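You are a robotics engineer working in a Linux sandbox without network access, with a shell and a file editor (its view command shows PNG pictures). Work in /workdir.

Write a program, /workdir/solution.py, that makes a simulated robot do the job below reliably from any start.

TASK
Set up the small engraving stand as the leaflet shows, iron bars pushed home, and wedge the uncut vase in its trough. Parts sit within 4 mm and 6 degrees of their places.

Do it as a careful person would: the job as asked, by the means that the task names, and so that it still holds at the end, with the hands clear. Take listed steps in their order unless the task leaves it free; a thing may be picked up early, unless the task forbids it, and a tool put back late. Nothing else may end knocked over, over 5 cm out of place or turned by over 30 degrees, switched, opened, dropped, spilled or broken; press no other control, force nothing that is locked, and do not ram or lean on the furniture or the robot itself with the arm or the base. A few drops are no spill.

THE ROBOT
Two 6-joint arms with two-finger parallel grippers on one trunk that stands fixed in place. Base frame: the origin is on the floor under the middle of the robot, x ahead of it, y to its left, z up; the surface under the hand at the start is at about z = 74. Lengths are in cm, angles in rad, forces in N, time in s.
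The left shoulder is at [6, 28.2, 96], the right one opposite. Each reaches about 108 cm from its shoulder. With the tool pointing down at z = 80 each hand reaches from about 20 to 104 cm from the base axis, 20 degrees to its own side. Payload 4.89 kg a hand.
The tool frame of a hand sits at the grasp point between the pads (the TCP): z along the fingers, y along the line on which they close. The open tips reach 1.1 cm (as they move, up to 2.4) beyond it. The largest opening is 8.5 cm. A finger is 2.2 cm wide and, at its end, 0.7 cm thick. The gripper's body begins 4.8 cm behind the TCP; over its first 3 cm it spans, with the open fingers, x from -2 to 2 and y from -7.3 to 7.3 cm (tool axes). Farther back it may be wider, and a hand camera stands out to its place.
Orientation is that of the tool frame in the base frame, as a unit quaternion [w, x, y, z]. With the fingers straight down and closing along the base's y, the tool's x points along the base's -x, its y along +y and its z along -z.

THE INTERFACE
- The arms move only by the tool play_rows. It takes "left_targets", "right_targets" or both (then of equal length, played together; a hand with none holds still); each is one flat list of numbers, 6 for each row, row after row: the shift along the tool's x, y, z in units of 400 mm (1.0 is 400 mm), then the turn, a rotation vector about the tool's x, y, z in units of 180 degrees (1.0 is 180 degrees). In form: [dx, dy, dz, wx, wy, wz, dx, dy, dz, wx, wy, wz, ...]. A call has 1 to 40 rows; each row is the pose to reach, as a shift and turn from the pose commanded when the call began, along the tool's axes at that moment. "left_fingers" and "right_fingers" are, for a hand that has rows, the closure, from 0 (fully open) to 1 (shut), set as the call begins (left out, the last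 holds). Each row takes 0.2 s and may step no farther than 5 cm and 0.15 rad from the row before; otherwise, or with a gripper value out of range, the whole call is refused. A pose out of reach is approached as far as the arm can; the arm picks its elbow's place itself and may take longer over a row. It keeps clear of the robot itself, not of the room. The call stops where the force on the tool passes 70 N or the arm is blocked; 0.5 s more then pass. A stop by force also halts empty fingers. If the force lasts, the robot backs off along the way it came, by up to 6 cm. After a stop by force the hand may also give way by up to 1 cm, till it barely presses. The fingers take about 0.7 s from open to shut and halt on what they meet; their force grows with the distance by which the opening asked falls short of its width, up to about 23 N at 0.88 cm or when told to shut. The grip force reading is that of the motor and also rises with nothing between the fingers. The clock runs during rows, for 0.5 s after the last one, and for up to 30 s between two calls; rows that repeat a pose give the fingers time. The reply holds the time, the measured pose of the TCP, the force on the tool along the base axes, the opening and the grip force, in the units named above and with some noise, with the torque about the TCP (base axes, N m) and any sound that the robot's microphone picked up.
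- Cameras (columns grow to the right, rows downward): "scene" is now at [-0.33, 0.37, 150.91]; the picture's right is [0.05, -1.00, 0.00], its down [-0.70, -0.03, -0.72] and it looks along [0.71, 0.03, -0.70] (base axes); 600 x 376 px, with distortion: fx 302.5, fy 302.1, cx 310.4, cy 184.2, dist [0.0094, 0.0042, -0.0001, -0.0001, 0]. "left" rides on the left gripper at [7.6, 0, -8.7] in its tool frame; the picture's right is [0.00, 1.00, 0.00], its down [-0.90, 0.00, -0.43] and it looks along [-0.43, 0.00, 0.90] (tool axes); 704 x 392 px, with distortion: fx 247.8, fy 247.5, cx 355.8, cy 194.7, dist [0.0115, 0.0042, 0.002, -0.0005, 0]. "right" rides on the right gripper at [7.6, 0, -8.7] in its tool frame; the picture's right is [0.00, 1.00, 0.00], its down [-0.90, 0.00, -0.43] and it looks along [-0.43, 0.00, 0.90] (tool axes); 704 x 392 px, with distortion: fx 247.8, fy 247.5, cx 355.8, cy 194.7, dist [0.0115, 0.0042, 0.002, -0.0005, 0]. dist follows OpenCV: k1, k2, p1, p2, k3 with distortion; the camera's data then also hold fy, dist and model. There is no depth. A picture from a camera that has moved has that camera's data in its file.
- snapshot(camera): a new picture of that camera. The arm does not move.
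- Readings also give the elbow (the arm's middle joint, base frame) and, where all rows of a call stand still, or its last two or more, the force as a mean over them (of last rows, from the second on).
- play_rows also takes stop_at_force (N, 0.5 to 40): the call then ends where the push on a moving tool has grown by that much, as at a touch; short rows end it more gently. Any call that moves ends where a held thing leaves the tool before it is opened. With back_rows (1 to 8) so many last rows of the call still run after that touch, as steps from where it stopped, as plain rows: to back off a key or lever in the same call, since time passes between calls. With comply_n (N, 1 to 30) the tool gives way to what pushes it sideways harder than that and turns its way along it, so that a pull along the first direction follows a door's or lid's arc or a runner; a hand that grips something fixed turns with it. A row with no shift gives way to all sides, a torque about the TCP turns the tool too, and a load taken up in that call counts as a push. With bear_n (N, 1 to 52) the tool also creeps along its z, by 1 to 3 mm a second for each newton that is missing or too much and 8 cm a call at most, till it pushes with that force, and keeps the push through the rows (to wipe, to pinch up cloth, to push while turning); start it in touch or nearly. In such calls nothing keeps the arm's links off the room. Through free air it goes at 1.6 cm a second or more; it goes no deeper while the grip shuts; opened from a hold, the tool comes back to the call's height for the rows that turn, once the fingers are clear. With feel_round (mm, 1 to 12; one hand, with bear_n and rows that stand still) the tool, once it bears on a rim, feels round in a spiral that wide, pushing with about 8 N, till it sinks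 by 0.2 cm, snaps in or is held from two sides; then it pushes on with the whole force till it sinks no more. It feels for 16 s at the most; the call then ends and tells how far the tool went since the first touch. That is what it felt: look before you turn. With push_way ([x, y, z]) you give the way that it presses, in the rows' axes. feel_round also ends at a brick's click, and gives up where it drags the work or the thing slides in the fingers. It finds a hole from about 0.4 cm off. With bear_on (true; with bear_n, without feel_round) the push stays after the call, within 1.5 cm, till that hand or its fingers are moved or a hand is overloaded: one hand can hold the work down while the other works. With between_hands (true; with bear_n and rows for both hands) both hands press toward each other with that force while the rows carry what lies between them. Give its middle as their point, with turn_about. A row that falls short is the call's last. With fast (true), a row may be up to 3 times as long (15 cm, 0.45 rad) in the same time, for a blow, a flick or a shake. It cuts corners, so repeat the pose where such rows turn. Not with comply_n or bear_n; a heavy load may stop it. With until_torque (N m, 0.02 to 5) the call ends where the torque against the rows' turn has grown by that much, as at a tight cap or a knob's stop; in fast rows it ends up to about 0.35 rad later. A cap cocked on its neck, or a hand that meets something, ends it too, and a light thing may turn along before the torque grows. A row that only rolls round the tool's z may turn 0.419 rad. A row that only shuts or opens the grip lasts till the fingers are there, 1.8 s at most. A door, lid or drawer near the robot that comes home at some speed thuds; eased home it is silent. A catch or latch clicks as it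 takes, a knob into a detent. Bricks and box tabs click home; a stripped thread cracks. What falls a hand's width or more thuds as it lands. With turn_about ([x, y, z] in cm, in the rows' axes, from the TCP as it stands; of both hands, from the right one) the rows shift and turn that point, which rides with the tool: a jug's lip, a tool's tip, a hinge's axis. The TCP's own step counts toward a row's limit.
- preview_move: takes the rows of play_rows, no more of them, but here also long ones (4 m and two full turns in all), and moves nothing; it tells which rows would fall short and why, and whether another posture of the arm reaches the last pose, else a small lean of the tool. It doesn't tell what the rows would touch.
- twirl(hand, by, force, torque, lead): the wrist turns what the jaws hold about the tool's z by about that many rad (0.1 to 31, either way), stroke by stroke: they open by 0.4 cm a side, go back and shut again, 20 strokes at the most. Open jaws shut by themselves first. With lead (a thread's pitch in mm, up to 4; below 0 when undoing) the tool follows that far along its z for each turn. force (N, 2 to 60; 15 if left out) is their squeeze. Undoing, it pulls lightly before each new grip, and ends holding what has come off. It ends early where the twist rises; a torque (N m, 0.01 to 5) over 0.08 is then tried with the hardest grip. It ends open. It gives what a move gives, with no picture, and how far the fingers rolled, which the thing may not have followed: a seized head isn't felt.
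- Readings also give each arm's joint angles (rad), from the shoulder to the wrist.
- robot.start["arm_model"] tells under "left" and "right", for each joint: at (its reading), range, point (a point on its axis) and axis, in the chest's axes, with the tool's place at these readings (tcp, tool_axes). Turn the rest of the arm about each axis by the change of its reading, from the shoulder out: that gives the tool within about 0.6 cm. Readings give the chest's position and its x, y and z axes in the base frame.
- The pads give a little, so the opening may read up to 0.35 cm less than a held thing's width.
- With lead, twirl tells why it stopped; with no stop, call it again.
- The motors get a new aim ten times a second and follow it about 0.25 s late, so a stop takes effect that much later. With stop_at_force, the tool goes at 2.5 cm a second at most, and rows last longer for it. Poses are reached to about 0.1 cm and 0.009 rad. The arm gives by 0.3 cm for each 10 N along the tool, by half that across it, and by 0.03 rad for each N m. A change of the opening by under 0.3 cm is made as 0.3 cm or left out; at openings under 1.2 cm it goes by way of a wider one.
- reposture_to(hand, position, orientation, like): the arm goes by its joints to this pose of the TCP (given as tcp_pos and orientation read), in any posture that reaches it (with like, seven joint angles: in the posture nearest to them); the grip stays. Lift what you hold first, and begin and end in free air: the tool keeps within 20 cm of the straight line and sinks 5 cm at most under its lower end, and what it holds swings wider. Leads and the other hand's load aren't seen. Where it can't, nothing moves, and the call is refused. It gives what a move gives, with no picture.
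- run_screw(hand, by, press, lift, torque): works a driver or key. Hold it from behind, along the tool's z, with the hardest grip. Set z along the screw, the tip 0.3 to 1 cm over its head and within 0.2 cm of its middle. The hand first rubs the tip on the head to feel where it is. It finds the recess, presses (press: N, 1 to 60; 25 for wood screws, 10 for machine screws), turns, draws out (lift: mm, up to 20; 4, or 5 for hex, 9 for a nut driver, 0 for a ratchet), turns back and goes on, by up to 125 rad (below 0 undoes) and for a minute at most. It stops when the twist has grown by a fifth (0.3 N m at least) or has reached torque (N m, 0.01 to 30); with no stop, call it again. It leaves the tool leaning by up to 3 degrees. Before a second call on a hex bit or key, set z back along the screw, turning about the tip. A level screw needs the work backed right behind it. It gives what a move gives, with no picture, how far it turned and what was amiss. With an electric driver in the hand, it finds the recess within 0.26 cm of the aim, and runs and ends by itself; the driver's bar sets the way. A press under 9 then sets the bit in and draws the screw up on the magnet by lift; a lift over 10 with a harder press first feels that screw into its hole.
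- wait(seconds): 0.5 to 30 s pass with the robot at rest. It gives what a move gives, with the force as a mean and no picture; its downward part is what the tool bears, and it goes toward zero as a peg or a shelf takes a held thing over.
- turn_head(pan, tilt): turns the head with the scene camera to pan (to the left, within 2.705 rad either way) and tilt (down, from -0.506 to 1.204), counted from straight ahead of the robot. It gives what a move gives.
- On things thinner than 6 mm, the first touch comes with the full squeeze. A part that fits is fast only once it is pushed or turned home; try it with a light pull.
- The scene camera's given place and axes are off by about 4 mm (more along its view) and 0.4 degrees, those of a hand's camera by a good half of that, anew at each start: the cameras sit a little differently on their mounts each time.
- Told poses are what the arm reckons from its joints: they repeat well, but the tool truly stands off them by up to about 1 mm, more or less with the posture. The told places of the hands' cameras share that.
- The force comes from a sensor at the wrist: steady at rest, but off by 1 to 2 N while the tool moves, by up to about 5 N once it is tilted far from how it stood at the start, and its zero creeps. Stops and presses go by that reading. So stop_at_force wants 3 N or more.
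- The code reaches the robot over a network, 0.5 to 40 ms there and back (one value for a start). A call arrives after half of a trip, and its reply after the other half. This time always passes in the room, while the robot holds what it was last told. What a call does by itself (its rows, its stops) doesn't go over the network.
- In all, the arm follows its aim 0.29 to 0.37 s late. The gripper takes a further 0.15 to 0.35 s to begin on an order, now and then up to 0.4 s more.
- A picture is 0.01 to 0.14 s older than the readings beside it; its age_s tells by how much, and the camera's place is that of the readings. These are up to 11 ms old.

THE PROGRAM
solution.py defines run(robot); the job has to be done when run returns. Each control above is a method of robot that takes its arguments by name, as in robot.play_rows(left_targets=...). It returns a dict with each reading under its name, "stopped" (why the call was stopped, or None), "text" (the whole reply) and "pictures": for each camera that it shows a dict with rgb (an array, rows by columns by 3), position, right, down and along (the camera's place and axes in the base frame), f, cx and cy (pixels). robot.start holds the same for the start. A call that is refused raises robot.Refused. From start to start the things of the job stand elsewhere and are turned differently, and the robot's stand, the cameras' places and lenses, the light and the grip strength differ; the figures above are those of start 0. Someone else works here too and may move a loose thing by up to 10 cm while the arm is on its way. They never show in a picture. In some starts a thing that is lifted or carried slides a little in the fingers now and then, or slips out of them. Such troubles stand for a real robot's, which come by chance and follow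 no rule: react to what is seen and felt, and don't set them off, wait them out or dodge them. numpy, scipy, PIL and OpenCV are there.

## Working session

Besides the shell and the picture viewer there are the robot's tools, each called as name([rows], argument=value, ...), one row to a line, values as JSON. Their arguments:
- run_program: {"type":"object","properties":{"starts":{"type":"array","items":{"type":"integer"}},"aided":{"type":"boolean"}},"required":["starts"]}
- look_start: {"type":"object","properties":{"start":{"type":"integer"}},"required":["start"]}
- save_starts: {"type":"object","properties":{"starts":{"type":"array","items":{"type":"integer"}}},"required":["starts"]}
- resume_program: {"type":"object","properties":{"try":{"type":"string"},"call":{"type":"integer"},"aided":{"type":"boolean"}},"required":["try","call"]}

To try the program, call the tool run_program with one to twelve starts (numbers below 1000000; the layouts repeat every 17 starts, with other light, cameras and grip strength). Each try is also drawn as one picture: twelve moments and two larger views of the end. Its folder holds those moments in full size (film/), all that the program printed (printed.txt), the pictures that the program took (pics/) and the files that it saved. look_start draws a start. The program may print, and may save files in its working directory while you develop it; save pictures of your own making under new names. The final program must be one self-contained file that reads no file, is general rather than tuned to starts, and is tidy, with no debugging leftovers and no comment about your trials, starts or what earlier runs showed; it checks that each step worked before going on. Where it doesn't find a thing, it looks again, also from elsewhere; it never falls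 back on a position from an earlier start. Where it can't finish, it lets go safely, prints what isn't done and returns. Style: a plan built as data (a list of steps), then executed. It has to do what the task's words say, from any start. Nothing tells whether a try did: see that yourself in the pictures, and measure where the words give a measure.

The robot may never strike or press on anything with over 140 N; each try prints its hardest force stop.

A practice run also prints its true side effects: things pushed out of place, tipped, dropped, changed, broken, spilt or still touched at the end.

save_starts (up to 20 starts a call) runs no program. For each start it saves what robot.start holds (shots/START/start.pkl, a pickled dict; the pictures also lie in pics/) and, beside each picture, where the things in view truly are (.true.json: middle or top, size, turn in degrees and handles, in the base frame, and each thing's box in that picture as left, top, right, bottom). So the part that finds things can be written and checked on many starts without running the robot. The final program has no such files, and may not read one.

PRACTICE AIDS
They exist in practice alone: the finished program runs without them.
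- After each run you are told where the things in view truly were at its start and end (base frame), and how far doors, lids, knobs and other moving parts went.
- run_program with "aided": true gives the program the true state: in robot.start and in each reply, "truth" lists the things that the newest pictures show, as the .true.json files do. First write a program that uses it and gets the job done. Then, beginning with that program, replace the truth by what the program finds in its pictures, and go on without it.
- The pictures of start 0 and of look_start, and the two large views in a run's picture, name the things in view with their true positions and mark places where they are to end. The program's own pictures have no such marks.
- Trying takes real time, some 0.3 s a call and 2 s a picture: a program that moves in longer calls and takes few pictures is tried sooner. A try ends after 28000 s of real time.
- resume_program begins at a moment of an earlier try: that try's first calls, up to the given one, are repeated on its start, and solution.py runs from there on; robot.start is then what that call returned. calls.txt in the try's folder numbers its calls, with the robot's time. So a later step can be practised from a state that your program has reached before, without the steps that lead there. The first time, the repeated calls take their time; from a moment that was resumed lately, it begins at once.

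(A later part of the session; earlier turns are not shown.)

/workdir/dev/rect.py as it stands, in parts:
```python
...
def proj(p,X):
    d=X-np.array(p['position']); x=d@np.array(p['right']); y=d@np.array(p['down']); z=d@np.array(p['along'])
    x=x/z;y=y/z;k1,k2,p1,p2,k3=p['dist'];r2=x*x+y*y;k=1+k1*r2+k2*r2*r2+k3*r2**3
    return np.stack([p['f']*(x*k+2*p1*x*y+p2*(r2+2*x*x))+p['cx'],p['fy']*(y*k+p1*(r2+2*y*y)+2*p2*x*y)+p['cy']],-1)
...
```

```bash
cd /workdir; ls; ls dev runs; cat dev/base.py dev/kin.py dev/base2.py
```

```text
dev
pics
runs
shots
solution.py
start0
dev:
base.py
base2.py
e1.py
e2.py
e3.py
e4.py
e5.py
e6.py
e7.py
kin.py
mont.py
rect.py

runs:
002_start1
003_start1
004_start1
005_start1
006_start1
007_start1
008_start1
009_start1
010_start17
010_start18
010_start19
010_start20
010_start21
010_start22
010_start23
010_start24
010_start25
010_start26
010_start27
010_start28
import numpy as np, cv2, pickle, os, math
from scipy.spatial.transform import Rotation as Rot
def q2R(q): return Rot.from_quat([q[1],q[2],q[3],q[0]]).as_matrix()
def Rz(a): return Rot.from_rotvec([0,0,a]).as_matrix()
def Ry(a): return Rot.from_rotvec([0,a,0]).as_matrix()
def Rx(a): return Rot.from_rotvec([a,0,0]).as_matrix()
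DOWN=np.diag([-1.,1,-1])
CAM=np.array([7.6,0,-8.7])
class B:
    def __init__(s,robot):
        s.r=robot; s.last=robot.start; s.n=0; s.pics=[]
    def pose(s,h): return np.array(s.last[h+'_tcp_pos'],float), q2R(s.last[h+'_orientation'])
    def move(s,h,p,R,fingers=None,step=4.5,**kw):
        for it in range(4):
            p0,R0=s.pose(h)
            d=R0.T@(np.array(p,float)-p0); w=Rot.from_matrix(R0.T@R).as_rotvec()
            n=max(1,int(np.ceil(max(np.linalg.norm(d)/step,np.linalg.norm(w)/0.14))))
            rows=[]
            for i in range(1,min(n,40)+1): rows+=list(d*i/n/40)+list(w*i/n/np.pi)
            a={h+'_targets':[float(x) for x in rows]}
            if fingers is not None: a[h+'_fingers']=fingers
            s.last=s.r.play_rows(**a,**kw)
            if n<=40 or s.last['stopped']: break
        p0,R0=s.pose(h)
        print('move',h,np.round(p,2),'err',np.round(p0-p,2),np.round(Rot.from_matrix(R0.T@R).magnitude(),3),s.last['stopped'],'F',s.last[h+'_ft_force'],'gap',s.last[h+'_finger_gap'],'j',s.last[h+'_joint angles'])
        return s.last
    def snap(s,c):
        r=s.r.snapshot(camera=c); s.pics.append((c,r['pictures'][c],r.get('truth'),{k:v for k,v in r.items() if k!='pictures'})); return r['pictures'][c]
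    def save(s): pickle.dump(s.pics,open('pics.pkl','wb'))
    def camlook(s,h,target,dist,R):
        along=R@np.array([-0.432,0,0.902])
        c=np.array(target)-along*dist
        return s.move(h,c-R@CAM,R)
class Kin:
    def __init__(s,model,chest):
        P=np.array(model['point']);A=np.array(model['axis']);s.rng=np.array(model['range'])[[0,1,3,4,5,6]]
        s.m=1.0 if A[0,2]>0 else -1.0
        s.S=np.array(chest)+[P[0,0],P[0,1],P[1,2]]
        n=A[1];f=np.cross(n,[0,0,1])
        pl=lambda p:np.array([p@f,p[2]])
        s.l1=np.linalg.norm(pl(P[3]-P[1]));s.l2=np.linalg.norm(pl(P[4]-P[3]))
        s.d=(P[5]-P[0])@n
        s.l3=abs((P[6]-P[5])@A[5]); s.l4=abs((np.array(model['tcp'])-P[5])@A[6])
    def fk(s,q):
        R=Rz(s.m*q[0]); a=q[1];b=a+q[2]
        e=s.l1*np.array([np.sin(a),0,np.cos(a)]); w=e+s.l2*np.array([np.sin(b),0,np.cos(b)])
        R1=R@Ry(b-q[3]); W=s.S+R@(w+[0,s.d,0])+R1[:,0]*s.l3
        R2=R1@Rx(-s.m*(q[4]-np.pi/2))@Rz(-s.m*q[5])@DOWN
        return W+R2[:,2]*s.l4,R2
    def ik(s,p,R):
        W=np.array(p)-R[:,2]*s.l4-s.S; rho=np.hypot(W[0],W[1])
        if rho<20: return None
        phi=np.arctan2(W[1],W[0])-np.arcsin(s.d/rho)
        R0=Rz(phi); W=R0.T@W; Rl=R0.T@R; z=Rl[:,2]
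        psi=np.arctan2(-z[0],-z[2]); a6=np.array([np.cos(psi),0,-np.sin(psi)])
        w=W-a6*s.l3; D2=w[0]**2+w[2]**2; c=(D2-s.l1**2-s.l2**2)/(2*s.l1*s.l2)
        if abs(c)>1: return None
        q3=np.arccos(c); q2=np.arctan2(w[0],w[2])-np.arctan2(s.l2*np.sin(q3),s.l1+s.l2*c)
        t=np.arcsin(np.clip(z[1],-1,1))
        M=(Ry(psi)@Rx(t)).T@Rl@DOWN
        q=np.array([s.m*phi,q2,q3,q2+q3-psi,np.pi/2-s.m*t,-s.m*np.arctan2(M[1,0],M[0,0])])
        return q
D=np.radians
class B2(B):
    def __init__(s,robot):
        B.__init__(s,robot); s.K={h:Kin(robot.start['arm_model'][h],robot.start['chest position']) for h in ['left','right']}
    def go(s,h,p,R,step=4.0,verbose=False,fix=0,**kw):
        p=np.array(p,float)
        for it in range(1+fix):
            p0,R0=s.pose(h);K=s.K[h];q0=K.ik(p0,R0);q1=K.ik(p,R);assert q1 is not None and abs(q1[5])<3.03,(p,q1)
            if it and np.linalg.norm((p0-p)[:2])<0.05: break
            n=max(1,int(np.ceil(max(np.linalg.norm(p-p0)/step,(abs((q1-q0)[0])+np.abs(q1-q0)[3:].max())/0.11))))
            rows=[]
            for i in range(1,n+1):
                Ri=K.fk(q0+(q1-q0)*i/n)[1] if i<n else R
                rows+=list(R0.T@(p-p0)*i/n/40)+list(Rot.from_matrix(R0.T@Ri).as_rotvec()/np.pi)
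            s.last=s.r.play_rows(**{h+'_targets':[float(x) for x in rows]},**kw)
        p0,R0=s.pose(h)
        if verbose or s.last['stopped']: print('  go',h,np.round(p,2),'err',np.round(p0-p,2),np.round(Rot.from_matrix(R0.T@R).magnitude(),3),(s.last['stopped'] or '')[:70],'F',s.last[h+'_ft_force'],'T',s.last[h+'_wrist_torque'],'gap',s.last[h+'_finger_gap'],[l for l in s.last['text'].split('\n') if not l.startswith(('left','right','chest','head','stopped'))])
        if not kw: assert np.linalg.norm(p0-p)<2
        return s.last
    def grip(s,h,w):
        s.last=s.r.play_rows(**{h+'_targets':[0.]*6,h+'_fingers':float(np.clip(1-w/8.5,0,1))})
    def shot(s,h):
        s.last=s.r.wait(seconds=0.5); s.snap(h); s.pics[-1][3].update({k:v for k,v in s.last.items() if k!='pictures'})
    def truth(s,name):
        r=s.r.snapshot(camera='scene'); print('  truth',[(t['centre'],t['yaw'],t['tilt']) for t in r['truth'] if name in t['name']])
    def pick(s,h,p,R,w,H=103):
        s.grip(h,w); s.go(h,[p[0],p[1],H],R); s.go(h,np.array(p)-3*R[:,2],R); s.go(h,p,R,step=1,fix=1); s.grip(h,0); s.go(h,np.array(p)+[0,0,2],R,step=1); s.go(h,[p[0],p[1],H],R)
        print('picked gap',s.last[h+'_finger_gap'],s.last[h+'_ft_force'])
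    def place(s,h,p,R,w,depth=1.6,H=103,f=15):
        p=np.array(p)
        s.go(h,[p[0],p[1],H],R); s.go(h,p+[0,0,depth+0.8],R,step=3,fix=2,verbose=True); s.shot(h)
        s.go(h,p-[0,0,0.8],R,step=0.2,stop_at_force=f,verbose=True)
        s.bear(h,25); print('   rel',np.round(s.pose(h)[0]-p,2)); s.shot(h)
        s.go(h,s.pose(h)[0]+[0,0,s.last[h+'_ft_force'][2]*0.03],s.pose(h)[1],verbose=True); s.grip(h,w); s.go(h,s.pose(h)[0]-4*R[:,2],R,step=1.5,verbose=True); s.go(h,[*s.pose(h)[0][:2],H],R)

    def bear(s,h,f,way=(0,0,-1),n=10,**kw):
        p,R=s.pose(h); s.last=s.r.play_rows(**{h+'_targets':[0.]*6*n},bear_n=f,push_way=[float(x) for x in R.T@np.array(way,float)],**kw)
        print('  bear',f,np.round(s.pose(h)[0],2),'F',s.last[h+'_ft_force'],s.last['stopped'],[l for l in s.last['text'].split('\n') if not l.startswith(('left','right','chest','head','stopped'))])
```

```bash
cd /workdir; cat dev/e7.py dev/rect.py dev/mont.py; cat shots/1/pics/*scene*.true.json | head -c 3000
```

```text
SURVEY=[(40,48,0,25),(40,28,0,25),(40,8,0,25),(60,8,-90,15),(62,26,90,10),(72,22,150,10),(62,50,-90,20),(76,45,-20,15),(80,25,-60,15),(74,8,0,20)]
def run(robot):
    b=B2(robot)
    try:
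        for h,m in (('right',-1),('left',1)):
            b.go(h,[45,55*m,110],DOWN)
        for h,m in (('left',1),('right',-1)):
            for x,y,yaw,tilt in SURVEY:
                R=Rz(D(yaw*m))@Ry(D(25.6-tilt))@DOWN
                b.go(h,np.array([x,y*m,114])-R@CAM,R); b.shot(h)
            b.go(h,[45,55*m,110],DOWN)
        b.snap('scene')
    finally: b.save()
import numpy as np,cv2,pickle
def proj(p,X):
    d=X-np.array(p['position']); x=d@np.array(p['right']); y=d@np.array(p['down']); z=d@np.array(p['along'])
    x=x/z;y=y/z;k1,k2,p1,p2,k3=p['dist'];r2=x*x+y*y;k=1+k1*r2+k2*r2*r2+k3*r2**3
    return np.stack([p['f']*(x*k+2*p1*x*y+p2*(r2+2*x*x))+p['cx'],p['fy']*(y*k+p1*(r2+2*y*y)+2*p2*x*y)+p['cy']],-1)
def rect(p,o,u,v,ur,vr,res=50,gamma=0.7,label=''):
    o,u,v=[np.array(a,float) for a in (o,u,v)]
    a=np.arange(ur[0]*res,ur[1]*res)/res; b=np.arange(vr[1]*res,vr[0]*res,-1)/res
    X=o+a[None,:,None]*u+b[:,None,None]*v
    m=proj(p,X).astype(np.float32)
    im=cv2.remap(p['rgb'][:,:,::-1],m[...,0],m[...,1],cv2.INTER_CUBIC)
    im=(255*(im/255.)**gamma).astype(np.uint8)
    ov=im.copy()
    for k in range(int(np.ceil(ur[0])),int(ur[1])+1):
        x=int(round((k-ur[0])*res)); cv2.line(ov,(x,0),(x,im.shape[0]),(255,255,0),1); cv2.putText(im,str(k),(x+2,12),0,0.4,(0,0,255),1);cv2.putText(ov,str(k),(x+2,12),0,0.4,(0,0,255),1)
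    for k in range(int(np.ceil(vr[0])),int(vr[1])+1):
        y=int(round((vr[1]-k)*res)); cv2.line(ov,(0,y),(im.shape[1],y),(255,255,0),1); cv2.putText(im,str(k),(2,y-2),0,0.4,(0,0,255),1);cv2.putText(ov,str(k),(2,y-2),0,0.4,(0,0,255),1)
    im=cv2.addWeighted(im,0.65,ov,0.35,0); cv2.putText(im,label,(20,im.shape[0]-8),0,0.6,(0,255,255),2)
    return im
def tile(ims,W=1800):
    x=y=h=0;pos=[]
    for im in ims:
        if x+im.shape[1]>W: x=0;y+=h;h=0
        pos.append((x,y));x+=im.shape[1];h=max(h,im.shape[0])
    out=np.zeros((y+h,W,3),np.uint8)
    for im,(x,y) in zip(ims,pos): out[y:y+im.shape[0],x:x+im.shape[1]]=im[:,:W]
    return out
def ax(deg):
    a=np.radians(deg); return np.array([np.cos(a),np.sin(a),0]),np.array([-np.sin(a),np.cos(a),0])
Z=np.array([0,0,1.])
import sys,pickle,numpy as np,cv2
def mont(run,idx,out,crop=(172,20,532,270),scale=1.65,cols=3,gamma=0.75):
    P=pickle.load(open(f'{run}/pics.pkl','rb'))
    ims=[]
    for i in idx:
        im=P[i][1]['rgb'][crop[1]:crop[3],crop[0]:crop[2],::-1]
        im=cv2.resize(im,None,fx=scale,fy=scale,interpolation=cv2.INTER_CUBIC)
        im=(255*(im/255.)**gamma).astype(np.uint8)[::-1,::-1].copy()
        cv2.putText(im,str(i),(5,25),0,0.8,(0,255,255),2)
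        ims.append(im)
    while len(ims)%cols: ims.append(ims[0]*0)
    cv2.imwrite(out,np.vstack([np.hstack(ims[i:i+cols]) for i in range(0,len(ims),cols)]))
{"time_s": 0.0, "things": [{"name": "stand leg", "centre": [49.4, 28.2, 79.6], "size": [2.8, 2.8, 11.2], "yaw": 132.0, "tilt": 0, "foot_top_z": [74.0, 85.2], "box": [158, 206, 184, 236]}, {"name": "stand leg", "centre": [73.2, -24.5, 79.6], "size": [2.8, 2.8, 11.2], "yaw": -50.0, "tilt": 0, "foot_top_z": [74.0, 85.2], "box": [341, 126, 355, 154]}, {"name": "stand leg", "centre": [59.8, 27.0, 79.6], "size": [2.8, 2.8, 11.2], "yaw": 157.0, "tilt": 0, "foot_top_z": [74.0, 85.2], "box": [169, 175, 191, 204]}, {"name": "stand leg", "centre": [78.4, 24.3, 79.6], "size": [2.8, 2.8, 11.2], "yaw": 23.0, "tilt": 0, "foot_top_z": [74.0, 85.2], "box": [187, 130, 204, 158]}, {"name": "cross bearer", "centre": [75.3, -7.1, 76.7], "size": [3.2, 12.4, 5.4], "yaw": -12.0, "tilt": 0, "foot_top_z": [74.0, 79.4], "box": [275, 138, 313, 157]}, {"name": "cross bearer", "centre": [46.8, -24.1, 76.7], "size": [3.2, 12.4, 5.4], "yaw": -53.0, "tilt": 0, "foot_top_z": [74.0, 79.4], "box": [345, 191, 390, 233]}, {"name": "trough plank", "centre": [61.6, -41.5, 76.1], "size": [31.2, 5.6, 4.2], "yaw": 0.0, "tilt": 0, "foot_top_z": [74.0, 78.2], "box": [383, 130, 438, 213]}, {"name": "iron bar", "centre": [52.8, 21.6, 76.0], "size": [1.6, 17.5, 1.6], "yaw": -90.0, "tilt": 0, "foot_top_z": [75.2, 76.8], "box": [198, 191, 205, 243]}, {"name": "iron bar", "centre": [49.9, 11.4, 74.9], "size": [1.6, 17.5, 1.6], "yaw": -39.0, "tilt": 1, "foot_top_z": [73.9, 75.9], "box": [215, 207, 266, 236]}, {"name": "cleat", "centre": [50.4, -15.5, 77.3], "size": [2.4, 4.8, 6.6], "yaw": 94.0, "tilt": 0, "foot_top_z": [74.0, 80.6], "box": [328, 189, 341, 214]}, {"name":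 "uncut vase", "centre": [57.5, -49.5, 77.9], "size": [5.9, 5.9, 24.1], "yaw": -90.0, "tilt": 90, "foot_top_z": [74.9, 80.9], "box": [415, 137, 466, 208]}, {"name": "wedge", "centre": [51.9, -32.2, 75.4], "size": [2.8, 2.8, 8.8], "yaw": -178.0, "tilt": 90, "foot_top_z": [74.0, 76.8], "box": [380, 185, 398, 212]}, {"name": "leaflet", "centre": [94.7, -11.9, 87.3], "size": [42.0, 19.3, 26.5], "yaw": -101.0, "tilt": 0, "foot_top_z": [74.0, 100.5], "box": [236, 39, 365, 135]}]}
```

```bash
cd /workdir; ls runs/010_start17 runs/010_start17/pics; python3 -c "
import pickle,cv2,numpy as np
P=pickle.load(open('runs/010_start17/pics.pkl','rb'))
ims=[p[1]['rgb'][::-1,::-1,::-1] for p in P[:6]]
cv2.imwrite('pics/a.png',np.vstack([np.hstack(ims[i:i+2]) for i in range(0,6,2)]))
ims=[cv2.imread(f'shots/{i}/pics/000_scene.png') for i in [0,4,5,6,9,11]]
cv2.imwrite('pics/b.png',np.vstack([np.hstack(ims[i:i+3]) for i in range(0,6,3)]))
"; ls shots/0/pics
```

```text
runs/010_start17:
calls.txt
film
film.png
pics
pics.pkl
printed.txt
solution.py

runs/010_start17/pics:
000_left.json
000_left.png
000_right.json
000_right.png
000_scene.json
000_scene.png
006_left.json
006_left.png
010_left.json
010_left.png
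013_left.json
013_left.png
017_left.json
017_left.png
021_left.json
021_left.png
025_left.json
025_left.png
000_left.json
000_left.png
000_left.true.json
000_right.json
000_right.png
000_right.true.json
000_scene.json
000_scene.png
000_scene.true.json
```

View /workdir/pics/a.png

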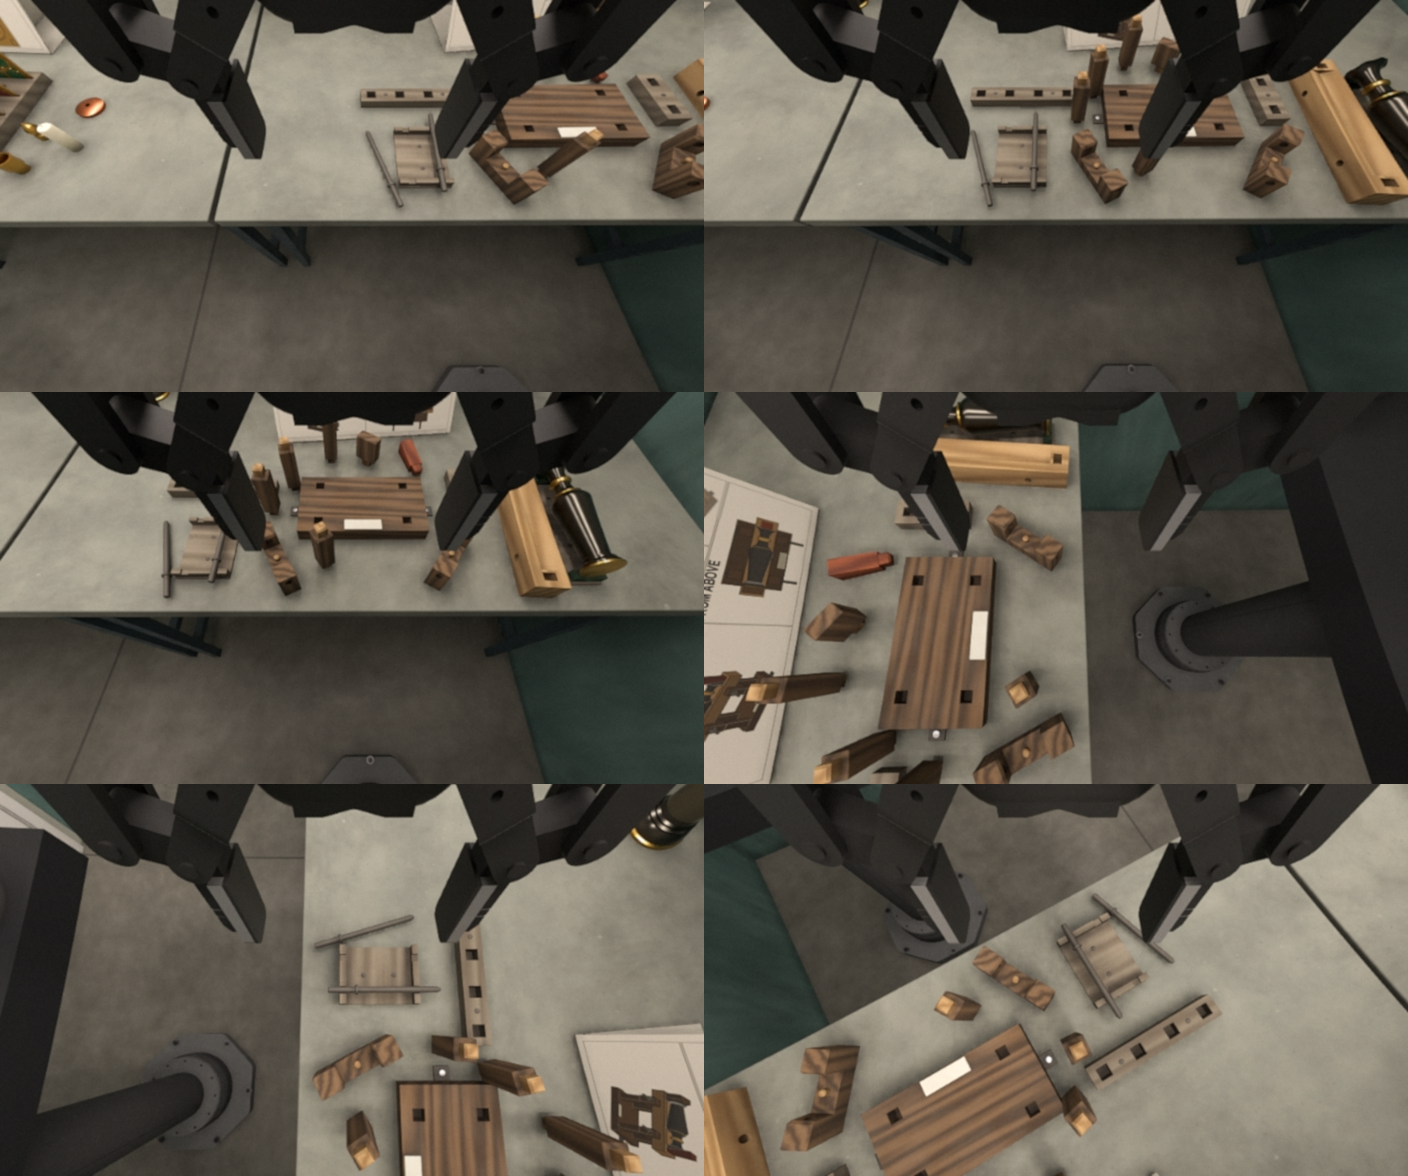

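View /workdir/pics/b.png

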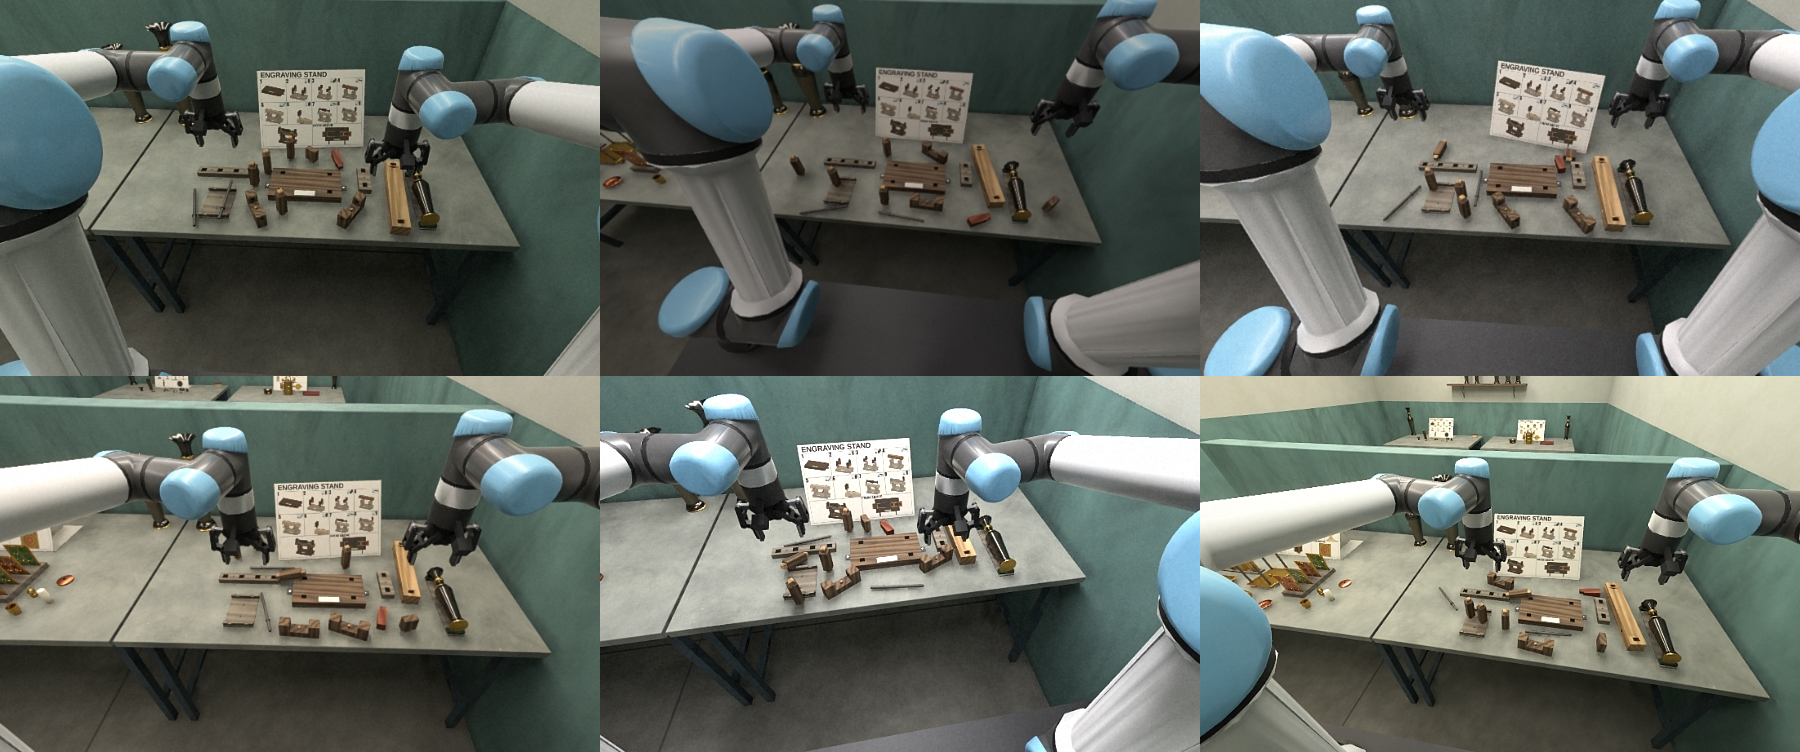

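```bash
cd /workdir; cat > /tmp/t.py <<'E'
import sys,pickle,json,glob;sys.path.insert(0,'dev')
from rect import *
ims=[]
for s in (17,19):
    P=pickle.load(open(f'runs/010_start{s}/pics.pkl','rb'))
    C=np.array([t['centre'] for p in P for t in p[2] if t['name']=='uncut vase'][0])+[4,39.5,0]; print(C)
    for i,z in ((3,0),(2,74)):
        p=P[i][1]
        a=np.arange(-100,100,0.5);b=np.arange(130,-30,-0.5)
        X=np.stack(np.broadcast_arrays(b[:,None],C[1]-a[None,:],z),-1).astype(float)
        m=proj(p,X).astype(np.float32); im=cv2.remap(p['rgb'][:,:,::-1],m[...,0],m[...,1],1); im=(255*(im/255.)**.6).astype(np.uint8)
        for k in range(-100,100,10): cv2.line(im,(200+2*k,0),(200+2*k,12),(0,0,255)); 
        for k in (60,70,80): cv2.line(im,(200+2*k,0),(200+2*k,320),(0,255,255)); 
        ims.append(cv2.resize(im,None,fx=2,fy=2))
cv2.imwrite('pics/a.png',np.vstack([np.hstack(ims[:2]),np.hstack(ims[2:])]))
for s in range(17):
    T={}
    for f in glob.glob(f'shots/{s}/pics/*.true.json'):
        for t in json.load(open(f))['things']: T[(t['name'],tuple(t['centre']))]=t
    v=[t for t in T.values() if t['name']=='uncut vase']
    C=np.array(v[0]['centre'])+[4,39.5,0] if v else None
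    print(s,np.round(C[:2],1) if v else None,[(t['name'][:5],np.round(np.array(t['centre'])-[C[0],C[1],74],1).tolist(),t['yaw'],t['tilt']) for t in T.values() if t['name'] in('wedge','trough plank')] if v else '')
E
python3 /tmp/t.py
```

```text
[76.5  5.  77.9]
[66.5  5.  77.9]
0 [76.5  5. ] [('troug', [-4.0, -31.1, 2.1], -4.0, 0), ('wedge', [14.5, -11.7, 1.4], 15.0, 90)]
1 [ 61.5 -10. ] [('troug', [0.1, -31.5, 2.1], 0.0, 0), ('wedge', [-9.6, -22.2, 1.4], -178.0, 90)]
2 [66.5  5. ] [('troug', [-2.0, -29.8, 2.1], 1.0, 0), ('wedge', [-17.0, -8.2, 1.4], 137.0, 90)]
3 [ 71.5 -15. ] [('troug', [-1.2, -30.2, 2.1], -2.0, 0), ('wedge', [16.6, -22.9, 1.4], -15.0, 90)]
4 [61.5  5. ] [('troug', [4.2, -29.1, 2.1], 9.0, 0), ('wedge', [-17.3, -25.0, 1.4], -63.0, 90)]
5 [66.5  0. ] [('troug', [-3.8, -30.2, 2.1], 0.0, 0), ('wedge', [10.0, -14.5, 1.4], -171.0, 90)]
6 [71.5 -5. ] [('troug', [11.2, -29.5, 2.1], -5.0, 0), ('wedge', [-11.1, -17.4, 1.4], -14.0, 90)]
7 [61.5  0. ] [('troug', [-1.7, -31.3, 2.1], 2.0, 0), ('wedge', [13.4, 8.6, 1.4], 138.0, 90)]
8 [ 71.5 -10. ] [('troug', [0.5, -29.1, 2.1], -3.0, 0), ('wedge', [12.1, -12.2, 1.4], -88.0, 90)]
9 [76.5 -5. ] [('troug', [5.6, -27.6, 2.1], 1.0, 0), ('wedge', [13.7, -1.7, 1.4], 18.0, 90)]
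10 [71.5  5. ] [('troug', [-3.1, -31.8, 2.1], -2.0, 0), ('wedge', [15.5, -7.0, 1.4], 124.0, 90)]
11 [66.5 -5. ] [('troug', [3.0, -28.4, 2.1], -174.0, 0), ('wedge', [14.1, -17.1, 1.4], 88.0, 90)]
12 [76.5  0. ] [('troug', [-2.9, -29.8, 2.1], 7.0, 0), ('wedge', [15.3, -12.0, 1.4], -48.0, 90)]
13 [66.5  5. ] [('troug', [0.9, -29.4, 2.1], -6.0, 0), ('wedge', [-5.3, -14.6, 1.4], 101.0, 90)]
14 [ 56.5 -15. ] [('troug', [7.1, -27.5, 2.1], 0.0, 0), ('wedge', [-10.6, -16.0, 1.4], -85.0, 90)]
15 [61.5  5. ] [('troug', [-2.6, -29.5, 2.1], -1.0, 0), ('wedge', [-16.3, -16.5, 1.4], -131.0, 90)]
16 [66.5  0. ] [('troug', [-4.4, -27.8, 2.1], 5.0, 0), ('wedge', [15.9, 6.1, 1.4], 38.0, 90)]
```

View /workdir/pics/a.png

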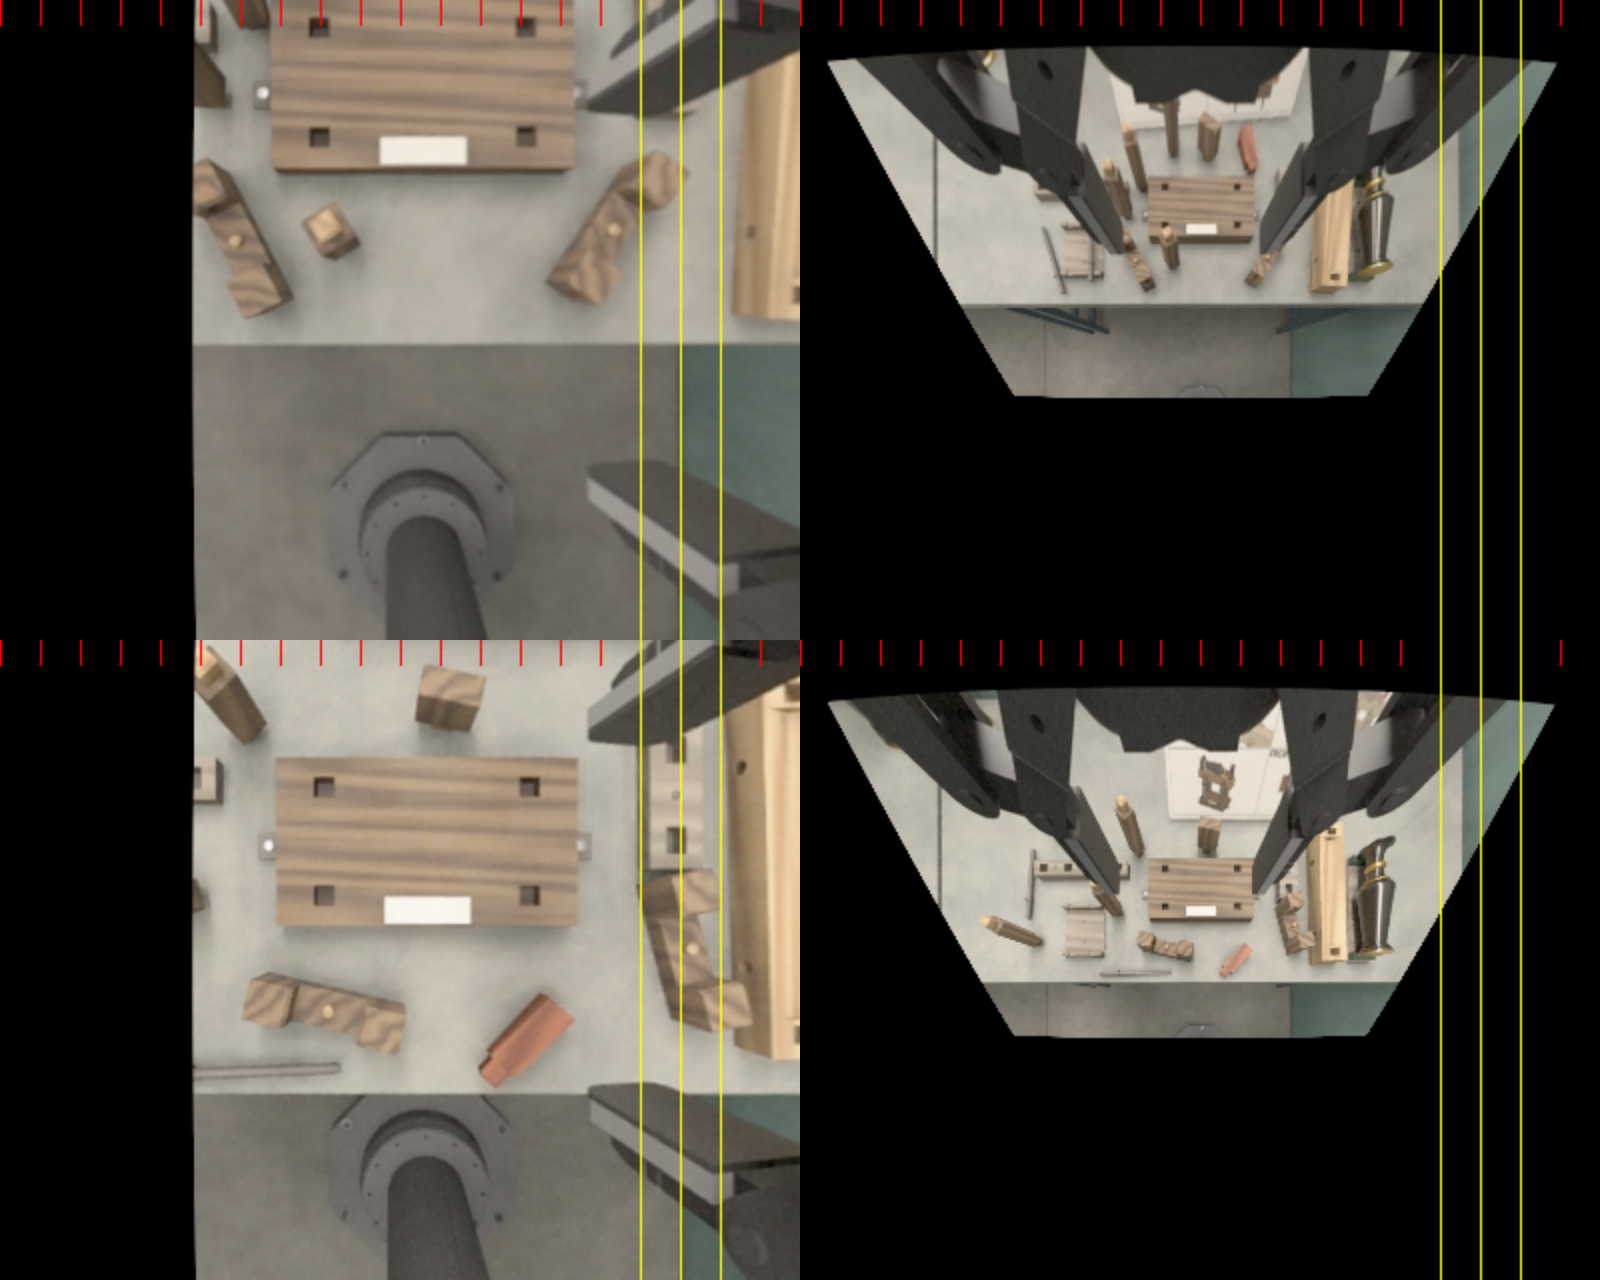

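```bash
cd /workdir
python3 -c "
import pickle,numpy as np
s=pickle.load(open('shots/1/start.pkl','rb'))
np.set_printoptions(suppress=True,precision=3)
print(s.keys())
for h in ('left','right'):
  m=s['arm_model'][h]; print(h,{k:np.array(v).round(2).tolist() for k,v in m.items()})
print({k:v for k,v in s['pictures']['left'].items() if k!='rgb'})
for i in range(17):
  s=pickle.load(open(f'shots/{i}/start.pkl','rb')); print(i,s['left_tcp_pos'],s['right_tcp_pos'],s['left_joint angles'][6],s['right_joint angles'][6],s['chest position'],s['chest axes'][0],s['head pan, tilt'])
"
```

```text
dict_keys(['stopped', 'text', 'time', 'left_tcp_pos', 'left_orientation', 'left_ft_force', 'left_wrist_torque', 'left_finger_gap', 'left_grasp_force', 'left_joint angles', 'left_elbow', 'right_tcp_pos', 'right_orientation', 'right_ft_force', 'right_wrist_torque', 'right_finger_gap', 'right_grasp_force', 'right_joint angles', 'right_elbow', 'chest position', 'chest axes', 'head pan, tilt', 'pictures', 'arm_model'])Traceback (most recent call last):
  File "<string>", line 7, in <module>
    m=s['arm_model'][h]; print(h,{k:np.array(v).round(2).tolist() for k,v in m.items()})
                                    ~~~~~~~~~~~~~~~~~^^^
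numpy._core._exceptions._UFuncOutputCastingError: Cannot cast ufunc 'multiply' output from dtype('float64') to dtype('bool') with casting rule 'same_kind'
```

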